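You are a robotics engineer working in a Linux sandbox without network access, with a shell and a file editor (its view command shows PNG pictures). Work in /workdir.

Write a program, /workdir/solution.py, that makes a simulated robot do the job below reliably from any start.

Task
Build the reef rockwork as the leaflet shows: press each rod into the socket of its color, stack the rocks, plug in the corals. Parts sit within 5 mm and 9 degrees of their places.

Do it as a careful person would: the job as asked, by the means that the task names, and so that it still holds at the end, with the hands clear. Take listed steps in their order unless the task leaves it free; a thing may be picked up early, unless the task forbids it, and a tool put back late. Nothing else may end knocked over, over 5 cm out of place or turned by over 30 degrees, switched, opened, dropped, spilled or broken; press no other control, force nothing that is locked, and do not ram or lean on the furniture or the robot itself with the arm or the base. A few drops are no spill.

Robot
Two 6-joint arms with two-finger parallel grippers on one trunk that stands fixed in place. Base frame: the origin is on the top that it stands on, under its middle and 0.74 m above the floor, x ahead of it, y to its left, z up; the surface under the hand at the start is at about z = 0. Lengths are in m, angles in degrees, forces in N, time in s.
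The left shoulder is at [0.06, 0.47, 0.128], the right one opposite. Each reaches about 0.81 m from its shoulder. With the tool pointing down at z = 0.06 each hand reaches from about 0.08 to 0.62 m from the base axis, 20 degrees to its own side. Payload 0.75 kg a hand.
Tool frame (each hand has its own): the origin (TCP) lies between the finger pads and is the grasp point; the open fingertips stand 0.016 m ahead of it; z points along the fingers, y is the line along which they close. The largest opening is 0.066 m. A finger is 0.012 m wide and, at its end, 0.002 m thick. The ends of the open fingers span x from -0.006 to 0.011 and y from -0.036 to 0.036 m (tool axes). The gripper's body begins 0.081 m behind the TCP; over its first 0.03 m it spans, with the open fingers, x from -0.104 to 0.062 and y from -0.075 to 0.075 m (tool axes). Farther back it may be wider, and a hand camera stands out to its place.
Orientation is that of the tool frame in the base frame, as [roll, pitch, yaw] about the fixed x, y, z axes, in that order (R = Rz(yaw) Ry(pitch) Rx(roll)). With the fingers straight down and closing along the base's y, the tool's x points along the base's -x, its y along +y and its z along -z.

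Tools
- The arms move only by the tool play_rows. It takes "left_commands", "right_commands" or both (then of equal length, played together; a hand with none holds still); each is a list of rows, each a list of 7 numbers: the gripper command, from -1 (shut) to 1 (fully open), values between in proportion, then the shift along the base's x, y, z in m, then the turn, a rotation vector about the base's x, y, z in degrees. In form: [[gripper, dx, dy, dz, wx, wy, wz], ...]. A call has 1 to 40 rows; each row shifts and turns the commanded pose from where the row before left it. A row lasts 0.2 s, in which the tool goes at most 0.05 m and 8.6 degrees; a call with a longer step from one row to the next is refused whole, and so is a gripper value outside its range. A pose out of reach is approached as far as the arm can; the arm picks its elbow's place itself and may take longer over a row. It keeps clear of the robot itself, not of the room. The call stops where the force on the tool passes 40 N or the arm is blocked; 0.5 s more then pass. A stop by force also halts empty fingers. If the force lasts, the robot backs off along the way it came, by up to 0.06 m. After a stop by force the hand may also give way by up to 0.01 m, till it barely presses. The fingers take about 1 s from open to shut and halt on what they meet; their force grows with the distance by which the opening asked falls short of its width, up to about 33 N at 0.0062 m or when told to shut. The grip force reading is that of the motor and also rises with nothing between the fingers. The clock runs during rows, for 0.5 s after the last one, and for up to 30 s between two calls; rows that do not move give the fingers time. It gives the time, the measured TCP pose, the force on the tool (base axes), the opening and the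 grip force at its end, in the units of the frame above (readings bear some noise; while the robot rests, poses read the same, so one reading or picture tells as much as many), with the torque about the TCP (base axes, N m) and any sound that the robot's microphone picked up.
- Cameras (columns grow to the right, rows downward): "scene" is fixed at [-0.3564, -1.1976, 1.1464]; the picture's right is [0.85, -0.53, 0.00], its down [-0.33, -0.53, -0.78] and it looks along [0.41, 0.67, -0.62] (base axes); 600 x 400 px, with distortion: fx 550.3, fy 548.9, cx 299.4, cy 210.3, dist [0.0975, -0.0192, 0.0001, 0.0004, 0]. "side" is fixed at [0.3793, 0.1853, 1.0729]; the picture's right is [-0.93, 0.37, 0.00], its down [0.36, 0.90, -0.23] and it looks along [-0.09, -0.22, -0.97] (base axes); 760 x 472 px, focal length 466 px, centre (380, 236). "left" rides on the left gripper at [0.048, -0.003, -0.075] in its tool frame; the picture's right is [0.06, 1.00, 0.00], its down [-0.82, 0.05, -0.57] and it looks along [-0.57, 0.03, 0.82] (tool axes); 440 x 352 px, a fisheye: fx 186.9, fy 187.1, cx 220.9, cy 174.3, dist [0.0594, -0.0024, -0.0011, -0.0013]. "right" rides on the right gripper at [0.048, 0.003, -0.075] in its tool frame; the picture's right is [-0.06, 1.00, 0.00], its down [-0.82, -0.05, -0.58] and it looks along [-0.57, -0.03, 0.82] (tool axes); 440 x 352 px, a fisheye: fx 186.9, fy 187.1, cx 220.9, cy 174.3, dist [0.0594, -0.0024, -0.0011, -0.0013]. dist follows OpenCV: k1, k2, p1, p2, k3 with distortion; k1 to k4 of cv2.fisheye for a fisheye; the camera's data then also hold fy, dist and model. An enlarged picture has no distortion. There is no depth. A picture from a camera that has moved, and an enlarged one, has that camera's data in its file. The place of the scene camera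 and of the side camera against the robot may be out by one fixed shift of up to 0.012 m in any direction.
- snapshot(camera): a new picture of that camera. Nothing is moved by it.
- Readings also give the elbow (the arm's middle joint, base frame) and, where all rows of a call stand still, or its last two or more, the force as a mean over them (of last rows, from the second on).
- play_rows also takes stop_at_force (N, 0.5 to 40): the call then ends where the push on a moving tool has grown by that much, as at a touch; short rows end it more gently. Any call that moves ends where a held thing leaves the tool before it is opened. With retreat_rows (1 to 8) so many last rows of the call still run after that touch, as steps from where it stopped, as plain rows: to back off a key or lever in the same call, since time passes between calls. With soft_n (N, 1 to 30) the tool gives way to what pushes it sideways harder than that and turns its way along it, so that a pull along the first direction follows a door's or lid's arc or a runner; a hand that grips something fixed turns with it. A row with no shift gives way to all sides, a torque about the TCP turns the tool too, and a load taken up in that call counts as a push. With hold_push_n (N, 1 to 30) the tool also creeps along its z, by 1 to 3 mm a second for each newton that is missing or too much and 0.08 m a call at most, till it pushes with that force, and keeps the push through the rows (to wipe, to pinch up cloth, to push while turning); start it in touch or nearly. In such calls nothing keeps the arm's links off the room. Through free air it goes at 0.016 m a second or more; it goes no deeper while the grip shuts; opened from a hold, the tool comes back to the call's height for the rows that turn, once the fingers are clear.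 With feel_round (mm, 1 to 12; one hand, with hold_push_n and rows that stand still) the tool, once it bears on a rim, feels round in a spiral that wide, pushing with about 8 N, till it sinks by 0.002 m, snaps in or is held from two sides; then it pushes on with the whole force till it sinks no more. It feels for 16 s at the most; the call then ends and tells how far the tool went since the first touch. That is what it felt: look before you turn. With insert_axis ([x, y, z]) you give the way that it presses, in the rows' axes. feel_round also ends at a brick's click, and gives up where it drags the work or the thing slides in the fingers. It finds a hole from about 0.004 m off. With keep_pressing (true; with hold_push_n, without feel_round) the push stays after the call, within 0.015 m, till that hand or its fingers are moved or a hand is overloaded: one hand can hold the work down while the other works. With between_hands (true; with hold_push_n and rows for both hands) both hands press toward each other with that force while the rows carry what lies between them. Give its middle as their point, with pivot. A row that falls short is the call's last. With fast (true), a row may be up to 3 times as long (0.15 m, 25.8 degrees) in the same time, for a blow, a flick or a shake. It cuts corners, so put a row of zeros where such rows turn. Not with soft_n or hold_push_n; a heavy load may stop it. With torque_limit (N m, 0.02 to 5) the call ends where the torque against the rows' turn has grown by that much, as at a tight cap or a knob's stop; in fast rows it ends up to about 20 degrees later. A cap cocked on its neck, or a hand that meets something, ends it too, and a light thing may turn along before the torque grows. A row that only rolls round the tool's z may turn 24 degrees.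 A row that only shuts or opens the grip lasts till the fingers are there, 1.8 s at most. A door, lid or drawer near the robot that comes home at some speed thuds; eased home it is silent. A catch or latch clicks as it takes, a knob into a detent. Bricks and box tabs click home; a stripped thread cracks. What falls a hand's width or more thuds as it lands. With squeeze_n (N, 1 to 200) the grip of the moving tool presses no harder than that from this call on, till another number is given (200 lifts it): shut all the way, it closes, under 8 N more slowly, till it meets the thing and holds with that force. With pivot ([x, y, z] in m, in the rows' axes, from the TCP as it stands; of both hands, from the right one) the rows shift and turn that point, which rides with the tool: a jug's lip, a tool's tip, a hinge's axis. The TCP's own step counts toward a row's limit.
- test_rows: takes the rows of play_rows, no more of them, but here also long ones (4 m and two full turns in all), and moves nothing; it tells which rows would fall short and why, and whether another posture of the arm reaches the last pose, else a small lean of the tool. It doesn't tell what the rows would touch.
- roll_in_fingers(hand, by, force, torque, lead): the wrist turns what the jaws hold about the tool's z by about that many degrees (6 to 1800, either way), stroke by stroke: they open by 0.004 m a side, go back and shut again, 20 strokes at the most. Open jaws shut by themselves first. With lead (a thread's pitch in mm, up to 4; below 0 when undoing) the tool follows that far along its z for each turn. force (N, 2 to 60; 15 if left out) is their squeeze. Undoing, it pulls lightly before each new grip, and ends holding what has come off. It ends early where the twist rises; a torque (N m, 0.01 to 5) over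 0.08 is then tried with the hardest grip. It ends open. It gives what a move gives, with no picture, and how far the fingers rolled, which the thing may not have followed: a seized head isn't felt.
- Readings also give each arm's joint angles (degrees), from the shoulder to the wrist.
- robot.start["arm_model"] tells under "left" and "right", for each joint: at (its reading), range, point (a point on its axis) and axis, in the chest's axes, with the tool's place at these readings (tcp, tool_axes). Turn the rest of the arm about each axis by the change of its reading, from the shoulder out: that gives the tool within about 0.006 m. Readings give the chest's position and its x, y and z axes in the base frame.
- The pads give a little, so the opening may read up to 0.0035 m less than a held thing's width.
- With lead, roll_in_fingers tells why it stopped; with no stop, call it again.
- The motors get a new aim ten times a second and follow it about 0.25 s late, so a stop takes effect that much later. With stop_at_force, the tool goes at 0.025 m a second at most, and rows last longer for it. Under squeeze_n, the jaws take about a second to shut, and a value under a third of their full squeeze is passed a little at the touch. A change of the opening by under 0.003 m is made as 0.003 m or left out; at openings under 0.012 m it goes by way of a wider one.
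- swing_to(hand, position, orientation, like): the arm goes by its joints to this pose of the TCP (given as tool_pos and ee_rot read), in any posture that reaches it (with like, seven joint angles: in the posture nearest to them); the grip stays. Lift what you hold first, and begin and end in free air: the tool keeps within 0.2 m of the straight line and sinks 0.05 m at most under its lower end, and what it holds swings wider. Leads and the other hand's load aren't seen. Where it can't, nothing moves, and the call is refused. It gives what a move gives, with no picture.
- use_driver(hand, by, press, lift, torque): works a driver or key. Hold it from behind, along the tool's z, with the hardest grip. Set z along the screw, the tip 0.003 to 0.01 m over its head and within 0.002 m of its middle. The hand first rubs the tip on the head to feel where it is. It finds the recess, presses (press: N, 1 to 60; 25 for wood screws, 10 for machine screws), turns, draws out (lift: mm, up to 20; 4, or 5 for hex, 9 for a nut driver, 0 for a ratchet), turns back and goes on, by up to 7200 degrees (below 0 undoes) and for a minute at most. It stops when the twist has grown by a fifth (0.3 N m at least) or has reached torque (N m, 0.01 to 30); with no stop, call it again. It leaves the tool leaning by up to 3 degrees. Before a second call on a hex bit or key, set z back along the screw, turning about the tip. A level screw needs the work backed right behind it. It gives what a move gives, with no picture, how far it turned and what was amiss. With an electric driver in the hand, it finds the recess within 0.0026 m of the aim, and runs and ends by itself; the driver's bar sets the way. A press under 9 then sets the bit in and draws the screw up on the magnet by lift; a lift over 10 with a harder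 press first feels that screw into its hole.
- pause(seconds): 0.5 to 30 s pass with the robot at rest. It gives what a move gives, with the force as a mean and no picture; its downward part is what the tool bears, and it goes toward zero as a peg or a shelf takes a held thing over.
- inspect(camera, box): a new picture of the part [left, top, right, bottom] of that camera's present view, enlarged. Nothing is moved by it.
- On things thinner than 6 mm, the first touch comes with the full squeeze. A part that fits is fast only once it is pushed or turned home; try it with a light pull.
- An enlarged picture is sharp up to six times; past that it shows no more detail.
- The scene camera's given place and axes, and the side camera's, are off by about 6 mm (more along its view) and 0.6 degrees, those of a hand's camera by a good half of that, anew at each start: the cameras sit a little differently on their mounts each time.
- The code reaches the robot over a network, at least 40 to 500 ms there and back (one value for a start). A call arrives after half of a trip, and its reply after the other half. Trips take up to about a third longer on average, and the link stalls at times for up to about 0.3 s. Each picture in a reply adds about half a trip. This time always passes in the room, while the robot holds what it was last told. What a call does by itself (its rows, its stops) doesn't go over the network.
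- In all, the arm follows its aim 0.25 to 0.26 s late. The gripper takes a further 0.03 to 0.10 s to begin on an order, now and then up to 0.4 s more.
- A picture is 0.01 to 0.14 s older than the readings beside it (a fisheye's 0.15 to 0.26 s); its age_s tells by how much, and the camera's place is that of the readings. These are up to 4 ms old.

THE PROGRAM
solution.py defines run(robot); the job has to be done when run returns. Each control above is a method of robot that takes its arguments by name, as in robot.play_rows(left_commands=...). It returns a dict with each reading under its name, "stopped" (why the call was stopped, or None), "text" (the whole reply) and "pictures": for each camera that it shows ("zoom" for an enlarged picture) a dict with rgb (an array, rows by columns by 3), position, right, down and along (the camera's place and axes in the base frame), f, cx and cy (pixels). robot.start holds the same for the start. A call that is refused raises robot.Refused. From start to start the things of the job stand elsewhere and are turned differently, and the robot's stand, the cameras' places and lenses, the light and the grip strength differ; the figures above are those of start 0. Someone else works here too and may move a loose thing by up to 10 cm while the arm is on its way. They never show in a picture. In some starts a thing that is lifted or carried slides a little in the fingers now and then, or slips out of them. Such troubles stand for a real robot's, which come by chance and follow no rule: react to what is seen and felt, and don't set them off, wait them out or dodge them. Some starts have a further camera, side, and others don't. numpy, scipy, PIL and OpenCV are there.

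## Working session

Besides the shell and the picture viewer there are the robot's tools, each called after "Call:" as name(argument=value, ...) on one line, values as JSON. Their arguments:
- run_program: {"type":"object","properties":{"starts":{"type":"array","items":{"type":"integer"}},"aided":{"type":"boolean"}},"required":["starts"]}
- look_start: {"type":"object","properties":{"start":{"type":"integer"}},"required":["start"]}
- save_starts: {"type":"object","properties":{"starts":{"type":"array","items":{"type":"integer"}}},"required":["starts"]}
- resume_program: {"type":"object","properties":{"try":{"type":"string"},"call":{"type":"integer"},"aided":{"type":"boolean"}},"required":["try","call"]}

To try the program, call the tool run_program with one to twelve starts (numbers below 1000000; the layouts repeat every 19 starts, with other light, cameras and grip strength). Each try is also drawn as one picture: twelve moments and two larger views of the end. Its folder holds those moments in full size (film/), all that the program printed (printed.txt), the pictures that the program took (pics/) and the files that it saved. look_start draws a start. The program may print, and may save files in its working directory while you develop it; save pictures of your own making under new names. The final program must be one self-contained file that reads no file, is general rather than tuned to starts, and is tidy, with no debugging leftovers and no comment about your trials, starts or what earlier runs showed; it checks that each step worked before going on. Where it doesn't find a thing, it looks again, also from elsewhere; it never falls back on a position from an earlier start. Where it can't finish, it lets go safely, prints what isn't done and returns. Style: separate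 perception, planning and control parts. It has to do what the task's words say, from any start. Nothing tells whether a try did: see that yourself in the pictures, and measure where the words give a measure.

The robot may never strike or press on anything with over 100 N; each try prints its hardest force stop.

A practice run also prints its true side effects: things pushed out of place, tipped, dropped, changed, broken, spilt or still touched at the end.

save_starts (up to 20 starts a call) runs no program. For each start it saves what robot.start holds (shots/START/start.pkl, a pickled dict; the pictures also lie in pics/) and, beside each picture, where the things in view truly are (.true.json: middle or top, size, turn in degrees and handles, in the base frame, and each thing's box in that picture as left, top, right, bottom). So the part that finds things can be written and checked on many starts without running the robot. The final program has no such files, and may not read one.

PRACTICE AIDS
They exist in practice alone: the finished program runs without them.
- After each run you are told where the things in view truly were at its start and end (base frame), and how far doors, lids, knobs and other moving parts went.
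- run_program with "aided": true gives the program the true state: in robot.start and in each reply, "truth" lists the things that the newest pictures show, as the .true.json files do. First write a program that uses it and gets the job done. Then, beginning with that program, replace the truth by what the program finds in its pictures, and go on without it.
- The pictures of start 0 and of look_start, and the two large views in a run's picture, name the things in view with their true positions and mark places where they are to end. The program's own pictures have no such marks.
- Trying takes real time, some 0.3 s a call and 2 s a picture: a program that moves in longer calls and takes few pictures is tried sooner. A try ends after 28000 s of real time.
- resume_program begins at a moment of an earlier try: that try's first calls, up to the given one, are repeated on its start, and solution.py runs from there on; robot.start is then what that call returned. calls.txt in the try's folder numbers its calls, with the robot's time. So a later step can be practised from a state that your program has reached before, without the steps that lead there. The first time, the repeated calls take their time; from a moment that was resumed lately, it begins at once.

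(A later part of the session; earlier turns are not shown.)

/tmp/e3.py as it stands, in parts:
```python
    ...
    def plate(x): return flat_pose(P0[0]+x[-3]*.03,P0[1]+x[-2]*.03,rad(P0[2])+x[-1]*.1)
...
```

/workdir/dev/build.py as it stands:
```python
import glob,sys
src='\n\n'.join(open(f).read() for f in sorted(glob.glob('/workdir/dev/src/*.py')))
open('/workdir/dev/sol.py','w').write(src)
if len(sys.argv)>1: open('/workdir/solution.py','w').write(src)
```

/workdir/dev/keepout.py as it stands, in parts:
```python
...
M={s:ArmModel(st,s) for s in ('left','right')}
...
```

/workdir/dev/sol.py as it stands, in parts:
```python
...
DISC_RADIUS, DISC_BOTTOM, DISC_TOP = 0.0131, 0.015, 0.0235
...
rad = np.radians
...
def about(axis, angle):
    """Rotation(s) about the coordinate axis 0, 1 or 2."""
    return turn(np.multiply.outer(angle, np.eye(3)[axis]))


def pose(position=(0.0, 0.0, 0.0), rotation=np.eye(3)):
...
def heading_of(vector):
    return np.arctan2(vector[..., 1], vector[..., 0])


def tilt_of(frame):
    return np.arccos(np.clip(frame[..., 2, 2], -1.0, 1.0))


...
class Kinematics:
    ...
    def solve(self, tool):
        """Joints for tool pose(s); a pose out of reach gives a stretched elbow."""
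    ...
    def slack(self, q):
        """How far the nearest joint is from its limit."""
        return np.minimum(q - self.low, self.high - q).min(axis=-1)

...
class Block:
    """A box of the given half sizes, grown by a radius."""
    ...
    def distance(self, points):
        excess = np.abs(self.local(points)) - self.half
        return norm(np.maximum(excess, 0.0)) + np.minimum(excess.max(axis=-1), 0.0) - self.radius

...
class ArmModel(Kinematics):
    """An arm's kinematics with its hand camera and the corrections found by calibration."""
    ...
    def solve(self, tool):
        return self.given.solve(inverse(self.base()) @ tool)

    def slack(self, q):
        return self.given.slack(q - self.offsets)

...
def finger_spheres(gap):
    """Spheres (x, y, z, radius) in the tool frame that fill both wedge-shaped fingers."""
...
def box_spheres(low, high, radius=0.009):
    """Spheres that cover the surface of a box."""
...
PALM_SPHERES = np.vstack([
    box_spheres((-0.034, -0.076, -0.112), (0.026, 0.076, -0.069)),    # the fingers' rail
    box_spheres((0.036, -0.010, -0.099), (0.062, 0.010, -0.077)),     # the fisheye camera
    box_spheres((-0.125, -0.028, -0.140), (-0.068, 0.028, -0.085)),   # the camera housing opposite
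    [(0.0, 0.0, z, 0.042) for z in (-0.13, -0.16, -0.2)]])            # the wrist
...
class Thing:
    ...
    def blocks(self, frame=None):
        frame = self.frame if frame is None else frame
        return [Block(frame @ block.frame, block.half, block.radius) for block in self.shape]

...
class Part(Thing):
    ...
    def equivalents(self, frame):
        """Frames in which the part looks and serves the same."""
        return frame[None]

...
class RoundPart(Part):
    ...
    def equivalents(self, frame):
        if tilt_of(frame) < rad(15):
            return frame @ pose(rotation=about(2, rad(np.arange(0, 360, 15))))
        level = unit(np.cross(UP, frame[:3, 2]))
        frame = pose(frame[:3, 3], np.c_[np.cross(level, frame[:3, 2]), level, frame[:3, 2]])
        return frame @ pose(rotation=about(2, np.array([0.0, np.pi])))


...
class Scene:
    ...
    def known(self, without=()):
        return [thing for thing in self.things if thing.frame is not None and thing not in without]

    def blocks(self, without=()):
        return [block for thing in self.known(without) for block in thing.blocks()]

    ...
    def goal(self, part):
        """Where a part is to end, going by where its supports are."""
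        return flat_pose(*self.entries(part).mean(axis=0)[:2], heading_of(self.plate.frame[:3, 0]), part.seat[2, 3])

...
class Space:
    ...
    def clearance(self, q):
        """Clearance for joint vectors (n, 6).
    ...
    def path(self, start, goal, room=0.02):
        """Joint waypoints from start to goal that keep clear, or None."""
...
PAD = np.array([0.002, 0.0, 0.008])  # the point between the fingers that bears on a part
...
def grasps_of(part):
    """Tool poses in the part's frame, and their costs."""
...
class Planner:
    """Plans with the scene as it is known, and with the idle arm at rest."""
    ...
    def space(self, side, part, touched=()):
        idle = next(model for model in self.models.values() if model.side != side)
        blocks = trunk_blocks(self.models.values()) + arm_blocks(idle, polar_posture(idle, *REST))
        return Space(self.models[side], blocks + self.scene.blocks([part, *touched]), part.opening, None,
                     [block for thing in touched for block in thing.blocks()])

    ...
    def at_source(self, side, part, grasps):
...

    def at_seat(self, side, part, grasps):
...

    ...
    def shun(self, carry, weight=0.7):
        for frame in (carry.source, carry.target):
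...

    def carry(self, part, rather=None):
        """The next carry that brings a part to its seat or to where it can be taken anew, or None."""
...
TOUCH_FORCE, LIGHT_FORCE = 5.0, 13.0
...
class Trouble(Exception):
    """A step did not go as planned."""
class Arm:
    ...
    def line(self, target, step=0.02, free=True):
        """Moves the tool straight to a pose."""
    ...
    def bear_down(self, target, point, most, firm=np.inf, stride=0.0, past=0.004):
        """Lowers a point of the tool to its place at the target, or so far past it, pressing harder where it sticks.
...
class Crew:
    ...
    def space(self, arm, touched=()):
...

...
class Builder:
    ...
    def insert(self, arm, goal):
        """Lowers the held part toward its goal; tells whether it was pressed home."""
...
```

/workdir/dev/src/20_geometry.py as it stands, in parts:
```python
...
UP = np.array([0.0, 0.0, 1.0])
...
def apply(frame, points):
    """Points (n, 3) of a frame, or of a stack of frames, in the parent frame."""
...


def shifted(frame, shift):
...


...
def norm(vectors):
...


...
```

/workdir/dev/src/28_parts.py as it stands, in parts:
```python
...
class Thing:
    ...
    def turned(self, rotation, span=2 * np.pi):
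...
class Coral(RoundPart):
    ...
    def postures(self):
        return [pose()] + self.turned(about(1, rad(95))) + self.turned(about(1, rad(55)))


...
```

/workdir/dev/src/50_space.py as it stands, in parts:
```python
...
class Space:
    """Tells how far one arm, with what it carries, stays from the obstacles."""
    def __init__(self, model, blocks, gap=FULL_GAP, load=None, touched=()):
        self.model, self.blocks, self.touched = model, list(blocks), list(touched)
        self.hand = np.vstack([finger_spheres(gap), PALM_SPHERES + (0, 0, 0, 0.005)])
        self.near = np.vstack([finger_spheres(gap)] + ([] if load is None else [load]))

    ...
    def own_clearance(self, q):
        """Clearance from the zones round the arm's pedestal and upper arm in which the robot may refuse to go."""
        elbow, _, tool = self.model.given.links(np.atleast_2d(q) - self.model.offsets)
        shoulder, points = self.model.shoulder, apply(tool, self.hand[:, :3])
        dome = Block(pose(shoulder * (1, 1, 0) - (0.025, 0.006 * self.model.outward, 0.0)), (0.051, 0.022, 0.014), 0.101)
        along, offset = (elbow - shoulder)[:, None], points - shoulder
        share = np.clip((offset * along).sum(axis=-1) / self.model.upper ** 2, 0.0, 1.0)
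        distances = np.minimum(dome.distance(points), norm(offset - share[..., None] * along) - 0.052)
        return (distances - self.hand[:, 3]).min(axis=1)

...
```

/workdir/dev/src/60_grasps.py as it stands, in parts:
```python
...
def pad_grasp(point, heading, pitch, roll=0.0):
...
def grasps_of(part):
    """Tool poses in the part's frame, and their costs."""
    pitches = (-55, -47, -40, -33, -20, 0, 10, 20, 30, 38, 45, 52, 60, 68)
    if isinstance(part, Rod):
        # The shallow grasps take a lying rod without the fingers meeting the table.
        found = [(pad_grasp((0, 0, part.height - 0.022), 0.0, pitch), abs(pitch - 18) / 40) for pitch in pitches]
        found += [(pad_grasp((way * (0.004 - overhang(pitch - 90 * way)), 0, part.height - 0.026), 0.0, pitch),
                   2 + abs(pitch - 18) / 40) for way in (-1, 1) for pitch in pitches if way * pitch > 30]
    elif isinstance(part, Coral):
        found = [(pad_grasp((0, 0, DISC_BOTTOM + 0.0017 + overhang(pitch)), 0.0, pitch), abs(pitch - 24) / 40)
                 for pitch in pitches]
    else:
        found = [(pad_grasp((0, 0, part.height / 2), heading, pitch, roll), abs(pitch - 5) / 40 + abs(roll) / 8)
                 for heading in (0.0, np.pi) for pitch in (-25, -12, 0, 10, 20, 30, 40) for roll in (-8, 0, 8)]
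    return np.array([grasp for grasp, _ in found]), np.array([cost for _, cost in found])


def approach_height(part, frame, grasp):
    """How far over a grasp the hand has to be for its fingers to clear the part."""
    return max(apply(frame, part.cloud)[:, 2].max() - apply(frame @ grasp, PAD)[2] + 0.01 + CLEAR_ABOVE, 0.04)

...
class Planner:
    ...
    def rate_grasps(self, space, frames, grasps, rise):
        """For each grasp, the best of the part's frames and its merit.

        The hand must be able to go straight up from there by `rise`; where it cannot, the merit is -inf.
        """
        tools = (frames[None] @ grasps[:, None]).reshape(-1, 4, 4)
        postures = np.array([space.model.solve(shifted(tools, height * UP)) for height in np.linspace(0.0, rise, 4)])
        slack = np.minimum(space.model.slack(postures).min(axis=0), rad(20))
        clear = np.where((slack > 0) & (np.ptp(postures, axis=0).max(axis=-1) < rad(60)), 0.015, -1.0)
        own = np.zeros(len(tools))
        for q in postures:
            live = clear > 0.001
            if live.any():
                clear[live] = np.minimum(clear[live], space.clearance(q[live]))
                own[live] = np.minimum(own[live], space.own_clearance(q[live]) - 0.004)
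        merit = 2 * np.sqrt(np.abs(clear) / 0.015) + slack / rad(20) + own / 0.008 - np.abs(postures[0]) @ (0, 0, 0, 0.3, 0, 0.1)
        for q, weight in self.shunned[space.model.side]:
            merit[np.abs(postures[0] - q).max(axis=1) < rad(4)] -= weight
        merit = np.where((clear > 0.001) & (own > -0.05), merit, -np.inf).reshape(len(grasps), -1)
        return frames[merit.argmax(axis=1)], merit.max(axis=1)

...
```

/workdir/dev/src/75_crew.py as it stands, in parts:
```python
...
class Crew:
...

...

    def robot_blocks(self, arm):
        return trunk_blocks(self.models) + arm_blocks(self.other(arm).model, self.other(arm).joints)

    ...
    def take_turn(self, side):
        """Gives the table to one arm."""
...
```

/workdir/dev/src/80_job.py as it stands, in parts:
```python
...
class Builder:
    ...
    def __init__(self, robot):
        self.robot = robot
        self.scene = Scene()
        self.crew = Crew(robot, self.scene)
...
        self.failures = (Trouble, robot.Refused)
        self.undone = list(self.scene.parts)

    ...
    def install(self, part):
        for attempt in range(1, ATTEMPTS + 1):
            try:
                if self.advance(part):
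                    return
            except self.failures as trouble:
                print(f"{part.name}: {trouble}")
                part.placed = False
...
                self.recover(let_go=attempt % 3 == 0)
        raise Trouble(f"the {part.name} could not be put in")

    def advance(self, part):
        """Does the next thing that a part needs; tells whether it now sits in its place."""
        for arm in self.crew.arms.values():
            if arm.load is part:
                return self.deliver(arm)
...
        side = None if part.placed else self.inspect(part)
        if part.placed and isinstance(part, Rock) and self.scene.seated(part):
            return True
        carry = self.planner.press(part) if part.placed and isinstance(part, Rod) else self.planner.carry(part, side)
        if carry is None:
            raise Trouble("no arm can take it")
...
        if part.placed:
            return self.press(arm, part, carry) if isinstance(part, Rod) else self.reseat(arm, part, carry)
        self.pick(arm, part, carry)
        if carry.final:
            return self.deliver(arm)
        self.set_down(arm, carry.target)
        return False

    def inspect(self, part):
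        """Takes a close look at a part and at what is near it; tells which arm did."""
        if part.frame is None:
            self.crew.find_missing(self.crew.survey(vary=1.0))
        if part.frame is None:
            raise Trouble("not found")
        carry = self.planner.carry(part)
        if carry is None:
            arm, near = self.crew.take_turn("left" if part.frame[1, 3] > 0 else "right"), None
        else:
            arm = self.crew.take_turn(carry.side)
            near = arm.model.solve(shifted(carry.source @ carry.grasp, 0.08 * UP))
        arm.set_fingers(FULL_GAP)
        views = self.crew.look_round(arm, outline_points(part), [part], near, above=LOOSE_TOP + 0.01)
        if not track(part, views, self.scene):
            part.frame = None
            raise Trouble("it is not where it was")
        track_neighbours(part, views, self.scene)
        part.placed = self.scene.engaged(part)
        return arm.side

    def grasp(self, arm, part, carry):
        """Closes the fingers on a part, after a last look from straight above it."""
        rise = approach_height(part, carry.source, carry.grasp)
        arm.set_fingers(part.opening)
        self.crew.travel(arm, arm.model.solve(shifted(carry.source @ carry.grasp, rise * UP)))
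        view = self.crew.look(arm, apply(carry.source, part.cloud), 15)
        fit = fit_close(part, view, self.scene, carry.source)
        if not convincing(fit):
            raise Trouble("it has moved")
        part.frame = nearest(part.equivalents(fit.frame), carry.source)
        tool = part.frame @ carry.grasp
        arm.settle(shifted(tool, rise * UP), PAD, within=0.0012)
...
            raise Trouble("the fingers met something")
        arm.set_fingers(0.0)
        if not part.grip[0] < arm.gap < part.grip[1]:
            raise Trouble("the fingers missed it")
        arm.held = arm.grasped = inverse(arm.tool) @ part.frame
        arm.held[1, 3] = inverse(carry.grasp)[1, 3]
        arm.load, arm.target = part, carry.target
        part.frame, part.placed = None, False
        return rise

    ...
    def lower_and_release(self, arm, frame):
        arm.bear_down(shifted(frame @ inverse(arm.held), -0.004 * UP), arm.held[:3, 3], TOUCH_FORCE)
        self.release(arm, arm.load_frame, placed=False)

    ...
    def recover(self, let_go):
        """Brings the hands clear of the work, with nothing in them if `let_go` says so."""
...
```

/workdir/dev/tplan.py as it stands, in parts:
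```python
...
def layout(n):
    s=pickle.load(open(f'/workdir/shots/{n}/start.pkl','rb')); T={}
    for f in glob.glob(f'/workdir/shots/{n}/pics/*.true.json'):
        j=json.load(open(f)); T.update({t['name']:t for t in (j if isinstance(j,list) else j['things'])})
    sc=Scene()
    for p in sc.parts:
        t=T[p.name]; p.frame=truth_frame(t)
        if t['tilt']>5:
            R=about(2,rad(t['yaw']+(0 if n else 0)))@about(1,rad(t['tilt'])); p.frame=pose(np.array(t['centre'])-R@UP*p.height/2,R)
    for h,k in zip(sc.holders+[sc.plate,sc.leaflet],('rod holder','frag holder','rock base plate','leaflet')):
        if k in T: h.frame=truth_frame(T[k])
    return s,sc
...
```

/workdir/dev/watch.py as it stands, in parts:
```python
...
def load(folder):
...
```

```bash
cd /workdir && python3 - <<'E'
import re
p='dev/src/80_job.py'; s=open(p).read()
s=s.replace("self.planner = Planner(self.scene, self.crew.models)","self.planner = Planner(self.scene, self.crew.models, self.crew.accepts)\n        self.carry = None  # the one under way")
s=s.replace("""                part.placed = False
                self.recover(let_go=attempt % 3 == 0)
""","""                part.placed = False
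                if self.carry is not None:
                    self.planner.shun(self.carry)
                self.recover(let_go=attempt % 3 == 0)
""")
s=s.replace("""        side = None if part.placed else self.inspect(part)
""","""        self.carry = None
        side = None if part.placed else self.inspect(part)
""")
s=s.replace("""        arm = self.crew.take_turn(carry.side)
        if part.placed:
            return self.press""","""        arm, self.carry = self.crew.take_turn(carry.side), carry
        if part.placed:
            return self.press""")
s=s.replace("""        arm.line(tool, step=0.01, free=False)
        miss = apply(arm.tool, PAD) - apply(tool, PAD)
        if norm(miss) > 0.005:
            raise Trouble("the fingers met something")
        if abs(miss[2]) > 0.001:
            arm.line(shifted(tool, -miss[2] * UP), free=False)
""","""        if not arm.line(shifted(tool, 0.0015 * UP), step=0.01, free=False):
            arm.bear_down(tool, PAD, TOUCH_FORCE, past=-0.0008)
        if norm(apply(arm.tool, PAD) - apply(tool, PAD)) > 0.005:
            raise Trouble("the fingers met something")
""")
s=s.replace("arm.held[:3, 3], 0.0, 0.02, 0.0)","arm.held[:3, 3], TOUCH_FORCE)")
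open(p,'w').write(s)
p='dev/src/75_crew.py'; s=open(p).read()
s=s.replace("""    def robot_blocks(self, arm):""","""    def accepts(self, side, q):
        return self.arms[side].accepts(q)

    def robot_blocks(self, arm):""")
open(p,'w').write(s)
E
python3 dev/build.py; cat dev/src/20_geometry.py | sed -n 75,160p; cat dev/src/22_block.py; cat /tmp/s11.py
```

```text
def unit(vectors):
    return vectors / (norm(vectors)[..., None] + 1e-12)


def wrap(angle):
    return (angle + np.pi) % (2 * np.pi) - np.pi


def heading_of(vector):
    return np.arctan2(vector[..., 1], vector[..., 0])


def tilt_of(frame):
    return np.arccos(np.clip(frame[..., 2, 2], -1.0, 1.0))


def circle(radius, z=0.0, count=48):
    angles = np.arange(count) * 2 * np.pi / count
    return np.c_[radius * np.cos(angles), radius * np.sin(angles), np.full(count, z)]


def hand_rotation(heading, pitch=0.0, roll=0.0):
    """Fingers down, the camera looking along the heading; pitch tips the fingers that way too."""
    return about(2, heading) @ about(1, -np.asarray(pitch)) @ about(0, roll) @ DOWN


class Kinematics:
    """Closed-form model of one arm.

    Its joint vector holds the waist's heading, the angles of the upper arm from the vertical
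    and of the forearm from the upper arm, the forearm's roll, and the wrist's pitch and roll.
    """

    def __init__(self, model, chest):
        points = np.array(model["point"]) + chest
        self.shoulder = points[1]
        self.upper = norm(points[3] - points[1])
        self.fore = norm(points[5] - points[3])
        self.hand = norm(np.array(model["tcp"]) + chest - points[5])
        arm = points[3] - points[1]
        crank = np.arctan2(norm(arm[:2]), arm[2])
        crank *= np.sign(arm[:2] @ (points[5] - points[1])[:2])
        crank -= rad(model["at"][1])
        limits = rad(np.delete(np.array(model["range"], float), 2, axis=0))
        limits += np.array([0.0, crank, -crank, 0.0, 0.0, 0.0])[:, None]
        self.stops = limits.T
        self.low, self.high = limits[:, 0] + rad(4), limits[:, 1] - rad(4)
        # Keep away from the stretched elbow and from the wrist's singular posture.
        self.low[2], self.low[4] = rad(16), rad(14)
        self.low[3], self.high[3] = rad(-115), rad(115)

    def links(self, q):
        """Elbow, wrist and tool pose."""
        q = np.asarray(q)
        waist = about(2, q[..., 0])
        forearm = waist @ about(1, q[..., 1] + q[..., 2])
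        elbow = self.shoulder + self.upper * (waist @ about(1, q[..., 1]))[..., 2]
        wrist = elbow + self.fore * forearm[..., 2]
        tool = forearm @ about(2, q[..., 3]) @ about(1, q[..., 4]) @ about(2, q[..., 5])
        return elbow, wrist, pose(wrist + self.hand * tool[..., 2], tool)

    def forward(self, q):
        return self.links(q)[2]

    def solve(self, tool):
        """Joints for tool pose(s); a pose out of reach gives a stretched elbow."""
        reach = tool[..., :3, 3] - self.hand * tool[..., :3, 2] - self.shoulder
        waist = heading_of(reach)
        cosine = (norm(reach) ** 2 - self.upper ** 2 - self.fore ** 2) / (2 * self.upper * self.fore)
        elbow = np.arccos(np.clip(cosine, -1.0, 1.0))
        upper = np.arctan2(norm(reach[..., :2]), reach[..., 2]) - np.arctan2(
            self.fore * np.sin(elbow), self.upper + self.fore * np.cos(elbow))
        rest = np.swapaxes(about(2, waist) @ about(1, upper + elbow), -1, -2) @ tool[..., :3, :3]
        return np.stack([waist, upper, elbow,
                         np.arctan2(rest[..., 1, 2], rest[..., 0, 2]),
                         np.arccos(np.clip(rest[..., 2, 2], -1.0, 1.0)),
                         np.arctan2(rest[..., 2, 1], -rest[..., 2, 0])], axis=-1)

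    def slack(self, q):
        """How far the nearest joint is from its limit."""
        return np.minimum(q - self.low, self.high - q).min(axis=-1)

    def jacobian(self, q):
        here = self.forward(q)
        return np.array([difference(here, moved) for moved in self.forward(q + 1e-5 * np.eye(6))]).T / 1e-5
@dataclass
class Block:
    """A box of the given half sizes, grown by a radius."""
    frame: np.ndarray
    half: tuple
    radius: float = 0.0

    def local(self, points):
        return (points - self.frame[:3, 3]) @ self.frame[:3, :3]

    def distance(self, points):
        excess = np.abs(self.local(points)) - self.half
        return norm(np.maximum(excess, 0.0)) + np.minimum(excess.max(axis=-1), 0.0) - self.radius

    def hides(self, points, eye):
        """Whether the lines of sight to the points pass through the block, taken with sharp corners."""
        start, half = self.local(points), np.add(self.half, self.radius)
        crossings = (np.array([-half, half])[:, None] - start) / (self.local(eye) - start + 1e-12)
        enter, leave = crossings.min(axis=0).max(axis=1), crossings.max(axis=0).min(axis=1)
        return (enter < leave) & (leave > 0) & (enter < 1)

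    def corners(self):
        half = np.add(self.half, self.radius)
        return apply(self.frame, box_corners(-half, half))


def capsule(start, end, radius):
    start, end = np.asarray(start, float), np.asarray(end, float)
    rotation = Rotation.align_vectors([end - start], [UP])[0].as_matrix()
    return Block(pose((start + end) / 2, rotation), (0.0, 0.0, norm(end - start) / 2), radius)


def box_corners(low, high):
    return np.array(list(itertools.product(*zip(low, high))))


def lathe(*profile, count=32):
    """Points on a body of revolution, from pairs of radius and height."""
    return np.vstack([circle(radius, z, count) for radius, z in profile])
import sys; sys.path.insert(0,'/workdir/dev')
from keepout import *
import tplan
groups={'rail':box_spheres((-0.034, -0.076, -0.112), (0.026, 0.076, -0.069)),'fish':box_spheres((0.036, -0.010, -0.099), (0.062, 0.010, -0.077)),'d405':box_spheres((-0.125, -0.028, -0.140), (-0.068, 0.028, -0.085)),'wrist':np.array([(0.0, 0.0, z, 0.042) for z in (-0.13, -0.16, -0.2)])}
def pts(T,O,G):
    P=[];R=[];I=[]
    for k,S in enumerate(groups.values()): P.append(apply(T,S[:,:3])); R.append(S[:,3]); I+= [k]*len(S)
    F=np.where(G[:,None,None]==1,apply(T,finger_spheres(.066)[:,:3]),apply(T,finger_spheres(.033)[:,:3])); P.append(F); R.append(finger_spheres(.066)[:,3]); I+=[4]*F.shape[1]
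    P=np.concatenate(P,1); P[...,1]*=O[:,None]; return P,np.concatenate(R),np.array(I)
P,R,I=pts(T,O,G)
def blk(x): return Block(pose((x[0],x[1],x[2]),about(2,x[7])),np.abs(x[3:6]),x[6])
def d1(x): return (blk(x).distance(P)-R-np.r_[x[8:12],0][I]).min(1)
def d2(x):
    r=norm(P[...,:2]-x[:2]); z=P[...,2]
    D=np.max([r*np.cos(x[2])+z*np.sin(x[2])-x[3],r*np.cos(x[4])+z*np.sin(x[4])-x[5],r*np.cos(x[6])+z*np.sin(x[6])-x[7]],axis=0)
    return (D-R-np.r_[x[8:12],0][I]).min(1)

lo=[-.05,-.05,0,0.05,0,0.05,0,0.03,-.05,-.05,-.1,-.05]; hi=[.05,.05,1.57,.2,1.57,.2,1.58,.2,.05,.05,.05,.05]
for x0 in [[0,0,0.01,.11,.7,.12,1.3,.1,0,0,0,0],[0,0,0.1,.11,.4,.12,1.0,.1,0,0,-.03,0]]:
    r=least_squares(d2,np.array(x0,float),bounds=(lo,hi),loss='soft_l1',f_scale=.003,max_nfev=80); e=d2(r.x); print((r.x*1e3).round(),np.percentile(e*1e3,[0,5,25,75,95,100]),np.median(e[G==0]*1e3).round(1))
x=r.x; rr=norm(P[...,:2]-x[:2]); z=P[...,2]
D=np.max([rr*np.cos(x[2])+z*np.sin(x[2])-x[3],rr*np.cos(x[4])+z*np.sin(x[4])-x[5],rr*np.cos(x[6])+z*np.sin(x[6])-x[7]],axis=0)-R-np.r_[x[8:12],0][I]
k=D.argmin(1); C=P[np.arange(len(P)),k]; print(np.bincount(I[k]))
q=np.array([M[s].solve(t) for s,t,g in B])
im=np.full((900,1350,3),255,np.uint8)
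feats=[(np.degrees(heading_of(C)),'azimuth'),(C[:,2]*1e3,'z'),(np.degrees(q[:,5]),'q6'),(np.degrees(q[:,2]),'q3'),(np.degrees(q[:,4]),'q5'),(np.degrees(q[:,3]),'q4')]
for j,(f,name) in enumerate(feats):
    ox,oy=20+450*(j%3),260+450*(j//3)
    for a,b,c in zip((f-f.min())/np.ptp(f)*400,e,I[k]): cv2.circle(im,(int(ox+a),int(oy-b*6000)),2,[(255,0,0),(0,160,0),(0,0,0),(200,0,200),(0,0,255)][c],-1)
    cv2.putText(im,'%s %.0f..%.0f'%(name,f.min(),f.max()),(ox,oy-230),0,.6,(0,0,0)); cv2.line(im,(ox,oy),(ox+400,oy),(150,150,150))
cv2.imwrite('/tmp/a.png',im)
```

```bash
cd /workdir && grep -n "def finger_spheres" -A14 dev/src/*.py | cut -c1-220; grep -n "PALM_SPHERES = " -B12 -A6 dev/src/*.py | cut -c1-220 | grep -v "^--" | head -40
cat > /tmp/s12.py <<'E'
import sys; sys.path.insert(0,'/workdir/dev')
from keepout import *
groups={'rail':box_spheres((-0.034, -0.076, -0.112), (0.026, 0.076, -0.069)),'fish':box_spheres((0.036, -0.010, -0.099), (0.062, 0.010, -0.077)),'d405':box_spheres((-0.125, -0.028, -0.140), (-0.068, 0.028, -0.085)),'wrist':np.array([(0.0, 0.0, z, 0.042) for z in (-0.13, -0.16, -0.2)])}
def pts(T,O,G):
    P=[];R=[];I=[]
    for k,S in enumerate(groups.values()): P.append(apply(T,S[:,:3])); R.append(S[:,3]); I+= [k]*len(S)
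    F=np.where(G[:,None,None]==1,apply(T,finger_spheres(.066)[:,:3]),apply(T,finger_spheres(.033)[:,:3])); P.append(F); R.append(finger_spheres(.066)[:,3]); I+=[4]*F.shape[1]
    P=np.concatenate(P,1); return P,np.concatenate(R),np.array(I)
keep=T[:,2,3]<.09
T,O,G=T[keep],O[keep],G[keep]
P,R,I=pts(T,O,G); print(len(T),P.shape)
def D(x,mirror):
    Q=P.copy()
    if mirror: Q[...,1]*=O[:,None]
    else: Q[...,:2]*=O[:,None,None]
    Q=Q@about(2,x[7])
    e=np.abs(Q[...,:2]-x[:2])-(x[2:4]-x[4]); d2=norm(np.maximum(e,0))+np.minimum(e.max(-1),0)-x[4]+x[12]*(Q[...,2]-.05)
    dz=Q[...,2]-x[5]
    return np.hypot(np.maximum(d2,0),np.maximum(dz,0))+np.minimum(np.maximum(d2,dz),0)-x[6]-R-np.r_[x[8:12],0][I]
for mirror in (0,1):
  for cr in (.03,.08):
    r=least_squares(lambda x:D(x,mirror).min(1),np.array([0,0,.1,.1,cr,.07,.008,0,0,0,0,0,0.]),loss='soft_l1',f_scale=.003,max_nfev=60); e=D(r.x,mirror).min(1); print(mirror,(r.x*1e3).round(),np.percentile(e*1e3,[0,5,25,75,95,100]),np.median(e[G==0]*1e3).round(1))
E
python3 /tmp/s12.py
```

```text
dev/src/25_camera.py:101:def finger_spheres(gap):
dev/src/25_camera.py-102-    """Spheres (x, y, z, radius) in the tool frame that fill both wedge-shaped fingers."""
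dev/src/25_camera.py-103-    spheres = []
dev/src/25_camera.py-104-    for z in (0.0135, 0.007, -0.001, -0.011, -0.023, -0.038, -0.056):
dev/src/25_camera.py-105-        back = (0.016 - z) / 0.085
dev/src/25_camera.py-106-        radius = np.clip(0.001 + 0.015 * back, 0.002, 0.011)
dev/src/25_camera.py-107-        for x in np.linspace(-0.003 - 0.033 * back + radius, 0.008 + 0.018 * back - radius, 3):
dev/src/25_camera.py-108-            spheres += [(x, side * (gap / 2 + 0.003 * back + radius), z, radius) for side in (-1, 1)]
dev/src/25_camera.py-109-    return np.array(spheres)
dev/src/25_camera.py-110-
dev/src/25_camera.py-111-
dev/src/25_camera.py-112-def gripper_corners(gap):
dev/src/25_camera.py-113-    """Corners of convex pieces, in the tool frame, that cover the fingers with a small margin."""
dev/src/25_camera.py-114-    pieces = []
dev/src/25_camera.py-115-    for side, span in itertools.product((-1, 1), ((0.018, -0.01), (-0.01, -0.035), (-0.035, -0.066))):
dev/src/25_camera.py-125-    return pieces
dev/src/25_camera.py-126-
dev/src/25_camera.py-127-
dev/src/25_camera.py-128-def box_spheres(low, high, radius=0.009):
dev/src/25_camera.py-129-    """Spheres that cover the surface of a box."""
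dev/src/25_camera.py-130-    low, high = np.add(low, radius / 2), np.subtract(high, radius / 2)
dev/src/25_camera.py-131-    axes = [np.linspace(a, b, int((b - a) / 0.028) + 2) for a, b in zip(low, high)]
dev/src/25_camera.py-132-    grid = np.array(list(itertools.product(*axes)))
dev/src/25_camera.py-133-    shell = grid[(np.isclose(grid, low) | np.isclose(grid, high)).any(axis=1)]
dev/src/25_camera.py-134-    return np.c_[shell, np.full(len(shell), radius)]
dev/src/25_camera.py-135-
dev/src/25_camera.py-136-
dev/src/25_camera.py:137:PALM_SPHERES = np.vstack([
dev/src/25_camera.py-138-    box_spheres((-0.034, -0.076, -0.112), (0.026, 0.076, -0.069)),    # the fingers' rail
dev/src/25_camera.py-139-    box_spheres((0.036, -0.010, -0.099), (0.062, 0.010, -0.077)),     # the fisheye camera
dev/src/25_camera.py-140-    box_spheres((-0.125, -0.028, -0.140), (-0.068, 0.028, -0.085)),   # the camera housing opposite
dev/src/25_camera.py-141-    [(0.0, 0.0, z, 0.042) for z in (-0.13, -0.16, -0.2)]])            # the wrist
586 (586, 137, 3)
0 [   1.    2.  262.  260.  238.  230. -153. -106.   -7.   -5.  -17.   -5.  -49.] [-17.2  -5.9  -2.3   2.8   6.7  18. ] 0.2
0 [   1.    2.  353.  350.  329.  320. -244. -105.   -7.   -6.  -17.  -87.  -51.] [-17.2  -5.8  -2.3   2.7   6.7  18. ] 0.1
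1 [   -3.     3.  2277.  2272.  2252.  2241. -2164.   149.    -8.    -6.   -17.    -5.   -39.] [-13.3  -5.9  -2.4   2.4   6.1  15.6] 0.6
1 [  -4.    3.  322.  316.  296.  286. -208.  142.   -8.   -6.  -17. -150.  -35.] [-13.2  -6.   -2.4   2.3   6.   15.7] 0.6
```

```bash
cd /workdir && python3 - <<'E'
p='dev/src/50_space.py'; s=open(p).read()
s=s.replace("self.hand = np.vstack([finger_spheres(gap), PALM_SPHERES + (0, 0, 0, 0.005)])","self.hand = np.vstack([finger_spheres(gap), PALM_SPHERES - (0, 0, 0, 0.006)])")
s=s.replace("""        dome = Block(pose(shoulder * (1, 1, 0) - (0.025, 0.006 * self.model.outward, 0.0)), (0.051, 0.022, 0.014), 0.101)
""","""        pedestal = np.maximum(norm(points[..., :2] - shoulder[:2]) - 0.127, points[..., 2] - 0.088)
""")
s=s.replace("np.minimum(dome.distance(points), norm(offset - share[..., None] * along) - 0.052)","np.minimum(pedestal, norm(offset - share[..., None] * along) - 0.063)")
open(p,'w').write(s)
p='dev/src/60_grasps.py'; s=open(p).read()
s=s.replace("""                 for heading in (0.0, np.pi) for pitch in (-25, -12, 0, 10, 20, 30, 40) for roll in (-8, 0, 8)]
""","""                 for heading in (0.0, np.pi) for pitch in (-25, -12, 0, 10, 20, 30, 40) for roll in (-8, 0, 8)]
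        # Grasps near one end, leaning toward it, for a rock that lies in a tight place.
        found += [(pad_grasp((way * np.cos(heading) * -share * part.size[0], 0, part.height * 0.55), heading, way * pitch, roll),
                   1 + 10 * share + pitch / 40 + abs(roll) / 8)
                  for heading, way, share, pitch, roll in itertools.product(
                      (0.0, np.pi), (-1, 1), (0.08, 0.18), (15, 30, 45, 58), (-14, -7, 0, 7, 14))]
""")
s=s.replace("(own > -0.05)","(own > -0.026)")
open(p,'w').write(s)
E
python3 dev/build.py; cat > /tmp/s13.py <<'E'
import sys; sys.path.insert(0,'/workdir/dev')
from keepout import *
import watch
q=np.array([M[s].solve(t) for s,t,g in B])
e=np.array([Space(M[s],[],.066 if g==1 else .033).own_clearance(qq)[0] for (s,t,g),qq in zip(B,q)])
print(np.percentile(e*1e3,[0,1,5,25,50,75,95,99,100]))
e=np.array([Space(M[s],[],.066 if g==1 else .033).own_clearance(M[s].solve(t))[0] for (s,t,g) in FREE])
print(np.percentile(e*1e3,[0,1,5,25,50]))
E
python3 /tmp/s13.py; cd dev; (timeout 500 python3 tplan.py 0 1 2 3 4 5 6 7 8 9 > /tmp/p1.txt 2>&1 &) ; timeout 500 python3 tplan.py 10 11 12 13 14 15 16 17 18; sleep 20; cat /tmp/p1.txt
```

```text
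[-51.3 -36.9 -25.1 -17.5 -13.7 -11.   -7.1  -3.7  -1.1]
[-22.7 -22.3 -20.8 -14.5 -12.4]
10 9 ora:L20 yel:L20 gre:L10 whi:L10r bei:R0 pur:R0 lon:L0 pin:L20 gre:L10 tea:R38 ora:R10 gre:L20
11 9 ora:L20 yel:L20 gre:L10 whi:L20 bei:R10 pur:R0 lon:L0 pin:L0 gre:L10 tea:R45 ora:R20 gre:R10
12 10 ora:L20 yel:L20 gre:L20 whi:R30 bei:R0 pur:R0 lon:L0 pin:L0 gre:L10 tea:R38 ora:R20 gre:L20
13 10 ora:L20 yel:L20 gre:L20 whi:R20 bei:L0 pur:R-25 lon:L0 pin:L0 gre:L20 tea:R30 ora:R20 gre:R20
14 11 ora:L20 yel:L20 gre:L38 whi:L20 bei:R0 pur{-16}:R0 lon:L0 pin:L0 gre:R10 tea{3}:R20 ora:R20 gre:R20
15 14 ora:L20 yel:L20 gre:L10 whi:R0[0.31,0.00]:L20 bei:R0 pur:R0 lon:L0 pin:L0 gre:L0 tea:R38 ora:L20 gre:R20
16 9 ora:L20 yel:L20 gre:L10 whi:L20r bei:R-31r pur:R-31r lon:L0 pin:L0 gre:L0 tea{-15}:R52 ora:L20 gre:L20
17 10 ora:L20 yel:L10 gre:L10 whi:R-25r bei:R10 pur:R30 lon:L0 pin:L0 gre:L0 tea:R20 ora:L20 gre:R38
18 10 ora:L20 yel:L20 gre:L10 whi:R30 bei:R0 pur:R0 lon:L0 pin:L0 gre:L0 tea{4}:R30 ora{5}:R20 gre:R20
0 9 ora:L20 yel:L20 gre:L20 whi:R20 bei{-10}:R0 pur:R20 lon:L10r pin{-5}:L20 gre:L0 tea:R20 ora:R20 gre:R68
1 9 ora:L20 yel:L20 gre:L10 whi:L20r bei:R-12 pur:R0 lon:L0 pin:L0 gre:L-12 tea:R45 ora:L20 gre:R10
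2 10 ora:L20 yel:L20 gre:L38 whi:R20 bei{-19}:R-15r pur:R0 lon:L10 pin:L0 gre:R20 tea:R20 ora!!NONE gre:R30
3 13 ora:L20 yel:L20 gre:L10 whi:R20 bei:R0 pur{-22}:R0r[0.21,-0.07]:L10 lon:L0 pin:L20 gre:L10 tea:R20 ora:R10 gre:R20
4 11 ora:L20 yel:R20 gre:L20 whi{0}:R30 bei:R0 pur{-0}:R0 lon:L0 pin:L0 gre:L30 tea:R20 ora:R20 gre:R20
5 10 ora:L20 yel:L20 gre{4}:L20 whi:R20 bei{8}:R0 pur:R0 lon:L0 pin:L0 gre:L30 tea{3}:R-20 ora:R20 gre:R20
6 9 ora:L20 yel:L20 gre:L10 whi:L10r bei:R15r pur:R-15r lon:L0 pin:L0 gre:L0 tea:R30 ora:R20 gre{7}:R-20
7 9 ora:L20 yel:L20 gre:L10 whi:R-25 bei{7}:R20 pur:R30r lon:L0 pin:L0r gre:L0 tea:R20 ora:L20 gre:R38
8 10 ora:L20 yel:L20 gre:L10 whi:L30 bei:R10 pur:R0 lon:L0 pin:L0 gre:L0 tea:R38 ora{7}:R30 gre:R20
9 10 ora:L20 yel:L20 gre:L10 whi{7}:R20 bei:R0 pur:R0 lon:L10 pin:L40r gre:L0 tea:R20 ora:R20 gre:R10
```

```bash
cd /workdir/dev && cat > /tmp/s14.py <<'E'
import sys; sys.path.insert(0,'/workdir/dev')
from tplan import *
np.set_printoptions(precision=3,suppress=True,linewidth=200)
s,sc=layout(2); P=Planner(sc,[ArmModel(s,k) for k in ('left','right')],lambda *a:True)
for f in glob.glob('/workdir/shots/2/pics/*side.true.json')+glob.glob('/workdir/shots/2/pics/*scene.true.json'):
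    j=json.load(open(f)); print([t for t in (j if isinstance(j,list) else j['things']) if 'polyp' in t['name']]); break
for p in sc.parts:
    if 'polyp' in p.name: break
    p.frame=sc.goal(p); p.placed=True
print(p.frame, sc.plate.frame[:3,3])
g,c=grasps_of(p)
for side in ('left','right'):
    print(side,P.at_source(side,p,g)[1],P.at_seat(side,p,g)[1])
sp=P.space('right',p,[p])
for fr in p.equivalents(p.frame):
    t=fr@g; q=sp.model.solve(t); print(np.degrees(sp.model.slack(q)).round(),(sp.clearance(q)*1e3).round(),(sp.own_clearance(q)*1e3).round(),np.degrees(tilt_of(t)).round(),sep='\n')
E
python3 /tmp/s14.py
```

```text
[{'name': 'orange polyp coral', 'centre': [0.198, -0.32, 0.014], 'size': [0.026, 0.026, 0.038], 'yaw': 49.0, 'tilt': 99, 'foot_top_z': [-0.006, 0.034], 'box': [382, 303, 398, 316]}]
[[-0.103 -0.755  0.648  0.186]
 [-0.118  0.656  0.745 -0.334]
 [-0.988  0.    -0.156  0.017]
 [ 0.     0.     0.     1.   ]] [ 0.21  -0.106  0.   ]
left [-inf -inf -inf -inf -inf -inf -inf -inf -inf -inf -inf -inf -inf -inf] [1.768 2.514 2.584 2.183 1.357  -inf  -inf 2.727 2.664 2.436 2.616 2.557 2.278  -inf]
right [-inf -inf -inf -inf -inf -inf -inf -inf -inf -inf -inf -inf -inf -inf] [2.672 2.734 2.753 2.771 2.809 2.993 2.986 2.975 2.81  2.614 2.586 2.539 2.508 2.461]
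[-31. -28. -25. -22. -15.  -3.   3.  10.  17.  23.  29.  35.  41.  48.]
[-222. -208. -192. -188. -178. -144. -122. -103.  -81.  -61.  -43.  -37.  -29.  -27.]
[13. 34. 52. 70. 76. 75. 77. 77. 77. 77. 77. 77. 77. 76.]
[ 26.  34.  41.  48.  61.  81.  91. 101. 111. 119. 126. 133. 141. 149.]
[ -8.  -8.  -8.  -8.  -9.  -9. -10. -16. -21. -25. -28. -31. -34. -36.]
[ -29.  -34.  -34.  -31.  -38.  -72. -100. -133. -164. -185. -201. -215. -228. -236.]
[75. 76. 76. 76. 76. 73. 71. 72. 76. 66. 57. 49. 40. 32.]
[136. 128. 121. 114. 101.  81.  71.  61.  51.  43.  36.  29.  21.  13.]
```

```bash
cd /workdir && ls shots/2/pics shots/0/pics; python3 - <<'E'
import json,glob
for n in (0,2,19,40,418,397,82):
    for f in glob.glob(f'/workdir/shots/{n}/pics/*scene.true.json'):
        j=json.load(open(f)); print(n,[(t['name'],t['centre'],t['yaw'],t['tilt']) for t in (j if isinstance(j,list) else j['things']) if t['tilt']>3])
E
```

```text
shots/0/pics:
000_left.json
000_left.png
000_left.true.json
000_right.json
000_right.png
000_right.true.json
000_scene.json
000_scene.png
000_scene.true.json
000_side.json
000_side.png
000_side.true.json

shots/2/pics:
000_left.json
000_left.png
000_left.true.json
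000_right.json
000_right.png
000_right.true.json
000_scene.json
000_scene.png
000_scene.true.json
000_side.json
000_side.png
000_side.true.json
0 [('green brain coral', [0.241, -0.299, 0.013], -75.0, 102)]
2 [('orange polyp coral', [0.198, -0.32, 0.014], 49.0, 99)]
19 [('green brain coral', [0.241, -0.299, 0.013], -75.0, 102)]
40 [('orange polyp coral', [0.198, -0.32, 0.014], 49.0, 99)]
418 [('green brain coral', [0.241, -0.299, 0.013], -75.0, 102)]
397 []
82 []
```

```bash
cd /workdir && python3 - <<'E'
p='dev/src/60_grasps.py'; s=open(p).read()
s=s.replace("""                 for pitch in pitches]
    else:
""","""                 for pitch in pitches]
        # These take a lying coral from above, to lay it down where there is more room.
        found += [(pad_grasp((0, 0, DISC_TOP - 0.0025), 0.0, pitch), 4.0) for pitch in (-115, -100, -85, 85, 100, 115)]
    else:
""")
open(p,'w').write(s)
p='dev/src/28_parts.py'; s=open(p).read()
s=s.replace("""        return [pose()] + self.turned(about(1, rad(95))) + self.turned(about(1, rad(55)))
""","""        return [*self.steady_postures(), *self.turned(about(1, rad(55)))]

    def steady_postures(self):
        return np.array([pose(), *self.turned(about(1, rad(98)))])
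""")
open(p,'w').write(s)
E
python3 dev/build.py; cd dev; python3 tplan.py 2 0; python3 - <<'E'
import sys; sys.path.insert(0,'/workdir/dev')
from tplan import *
s,sc=layout(2); print(sc.plate.frame[:3,3],np.degrees(heading_of(sc.plate.frame[:3,0])))
E
```

```text
2 9 ora:L20 yel:L20 gre:L38 whi:R20 bei{-19}:R-15r pur:R0 lon:L10 pin:L0 gre:R20 tea:R20 ora!!NONE gre:R30
0 9 ora:L20 yel:L20 gre:L20 whi:R20 bei{-10}:R0 pur:R20 lon:L10r pin{-5}:L20 gre:L0 tea:R20 ora:R20 gre:R68
[ 0.21 -0.11  0.  ] -94.0
```

```bash
cd /workdir/dev && cat >> /tmp/s14.py <<'E'
fr=p.equivalents(p.frame)[0]
for k in (13,17,18,19,14,15,16):
    q=sp.model.solve(fr@g[k]); print(k,np.degrees(tilt_of(fr@g[k])).round(),[(t.name,round(Space(sp.model,t.blocks(),p.opening).clearance(q)[0]*1e3)) for t in sc.known([p]) if Space(sp.model,t.blocks(),p.opening).clearance(q)[0]<Space(sp.model,[],p.opening).clearance(q)[0]],Space(sp.model,[],p.opening).clearance(q),Space(sp.model,[],p.opening,None,p.blocks()).clearance(q))
E
python3 /tmp/s14.py | tail -19
```

```text
 [-0.988  0.    -0.156  0.017]
 [ 0.     0.     0.     1.   ]] [ 0.21  -0.106  0.   ]
left [-inf -inf -inf -inf -inf -inf -inf -inf -inf -inf -inf -inf -inf -inf -inf -inf -inf -inf -inf -inf] [1.768 2.514 2.584 2.183 1.357  -inf  -inf 2.727 2.664 2.436 2.616 2.557 2.278  -inf  -inf  -inf  -inf  -inf  -inf  -inf]
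right [-inf -inf -inf -inf -inf -inf -inf -inf -inf -inf -inf -inf -inf -inf -inf -inf -inf -inf -inf -inf] [2.672 2.734 2.753 2.771 2.809 2.993 2.986 2.975 2.81  2.614 2.586 2.539 2.508 2.461  -inf  -inf  -inf 2.344 1.406  -inf]
[-31. -28. -25. -22. -15.  -3.   3.  10.  17.  23.  29.  35.  41.  48. -47. -44. -40.  36.  26.  15.]
[-222. -208. -192. -188. -178. -144. -122. -103.  -81.  -61.  -43.  -37.  -29.  -27. -205. -229. -241.  -13.   -4.   -5.]
[  13.   34.   52.   70.   76.   75.   77.   77.   77.   77.   77.   77.   77.   76. -105.  -86.  -56.   44.   19.   -2.]
[ 26.  34.  41.  48.  61.  81.  91. 101. 111. 119. 126. 133. 141. 149.  34.  19.   4. 166. 179. 164.]
[ -8.  -8.  -8.  -8.  -9.  -9. -10. -16. -21. -25. -28. -31. -34. -36.  -6.  -7.  -8. -41. -45. -48.]
[ -29.  -34.  -34.  -31.  -38.  -72. -100. -133. -164. -185. -201. -215. -228. -236.  -17.   -4.   -5. -241. -231. -207.]
[ 75.  76.  76.  76.  76.  73.  71.  72.  76.  66.  57.  49.  40.  32. -17.  15.  35.  13. -23. -72.]
[136. 128. 121. 114. 101.  81.  71.  61.  51.  43.  36.  29.  21.  13. 164. 179. 166.   4.  19.  34.]
13 149.0 [('holder', -6), ('green rod', -16), ('purple rock', -16), ('grey rock', -27)] [0.008] [0.008]
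17 166.0 [('holder', -5), ('purple rock', 5), ('grey rock', -13)] [0.009] [0.009]
18 179.0 [('holder', -4), ('grey rock', 7)] [0.01] [0.01]
19 164.0 [('holder', -5)] [0.009] [0.009]
14 34.0 [] [-0.205] [-0.205]
15 19.0 [] [-0.229] [-0.229]
16 4.0 [] [-0.241] [-0.241]
```

```bash
cd /workdir && python3 - <<'E'
import json,glob,cv2,numpy as np
ims=[]
for n,name in ((2,'polyp'),(0,'brain')):
  for cam in ('side','right'):
    j=json.load(open(f'shots/{n}/pics/000_{cam}.true.json')); T=(j if isinstance(j,list) else j['things'])
    t=[t for t in T if name in t['name']]
    if not t: continue
    b=t[0]['box']; im=cv2.imread(f'shots/{n}/pics/000_{cam}.png'); cx,cy=(b[0]+b[2])//2,(b[1]+b[3])//2
    im=cv2.copyMakeBorder(im,60,60,60,60,0); ims.append(cv2.resize(im[cy:cy+120,cx:cx+120],(360,360),interpolation=cv2.INTER_CUBIC))
    if cam=='side': print([(t['name'],t['centre'],t['yaw'],t['size']) for t in T if 'holder' in t['name'] or 'coral' in t['name']])
cv2.imwrite('/tmp/a.png',np.hstack(ims))
E
```

```text
[('teal staghorn coral', [0.208, -0.572, 0.028], -154.0, [0.026, 0.026, 0.055]), ('orange polyp coral', [0.198, -0.32, 0.014], 49.0, [0.026, 0.026, 0.038]), ('green brain coral', [0.373, -0.069, 0.022], -9.0, [0.026, 0.026, 0.043]), ('frag holder', [0.263, -0.39, 0.014], -69.0, [0.17, 0.06, 0.028]), ('rod holder', [0.106, 0.204, 0.014], -114.0, [0.17, 0.06, 0.028])]
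[('teal staghorn coral', [0.428, -0.235, 0.028], 28.0, [0.026, 0.026, 0.055]), ('orange polyp coral', [0.407, -0.14, 0.019], -71.0, [0.026, 0.026, 0.038]), ('green brain coral', [0.241, -0.299, 0.013], -75.0, [0.026, 0.026, 0.043]), ('frag holder', [0.311, -0.286, 0.014], -93.0, [0.17, 0.06, 0.028]), ('rod holder', [0.267, 0.337, 0.014], -95.0, [0.17, 0.06, 0.028])]
```

View /tmp/a.png

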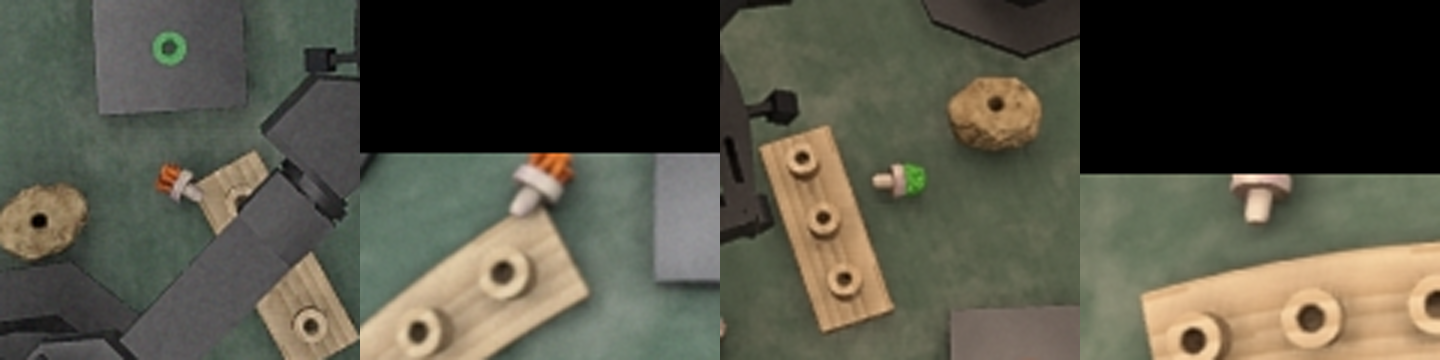

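```bash
cd /workdir/dev && sed -i "s/R=about(2,rad(t\['yaw'\]+(0 if n else 0)))/R=about(2,rad({0:195,2:150}[n%19]))/" tplan.py && python3 tplan.py 2 0
```

```text
2 10 ora:L20 yel:L20 gre:L38 whi:R20 bei{-19}:R-15r pur:R0 lon:L10 pin:L0 gre:R20 tea:R20 ora{6}:R-115[0.37,-0.44]:R68 gre:R30
0 9 ora:L20 yel:L20 gre:L20 whi:R20 bei{-10}:R0 pur:R20 lon:L10r pin{-5}:L20 gre:L0 tea:R20 ora:R20 gre{-3}:R-55
```

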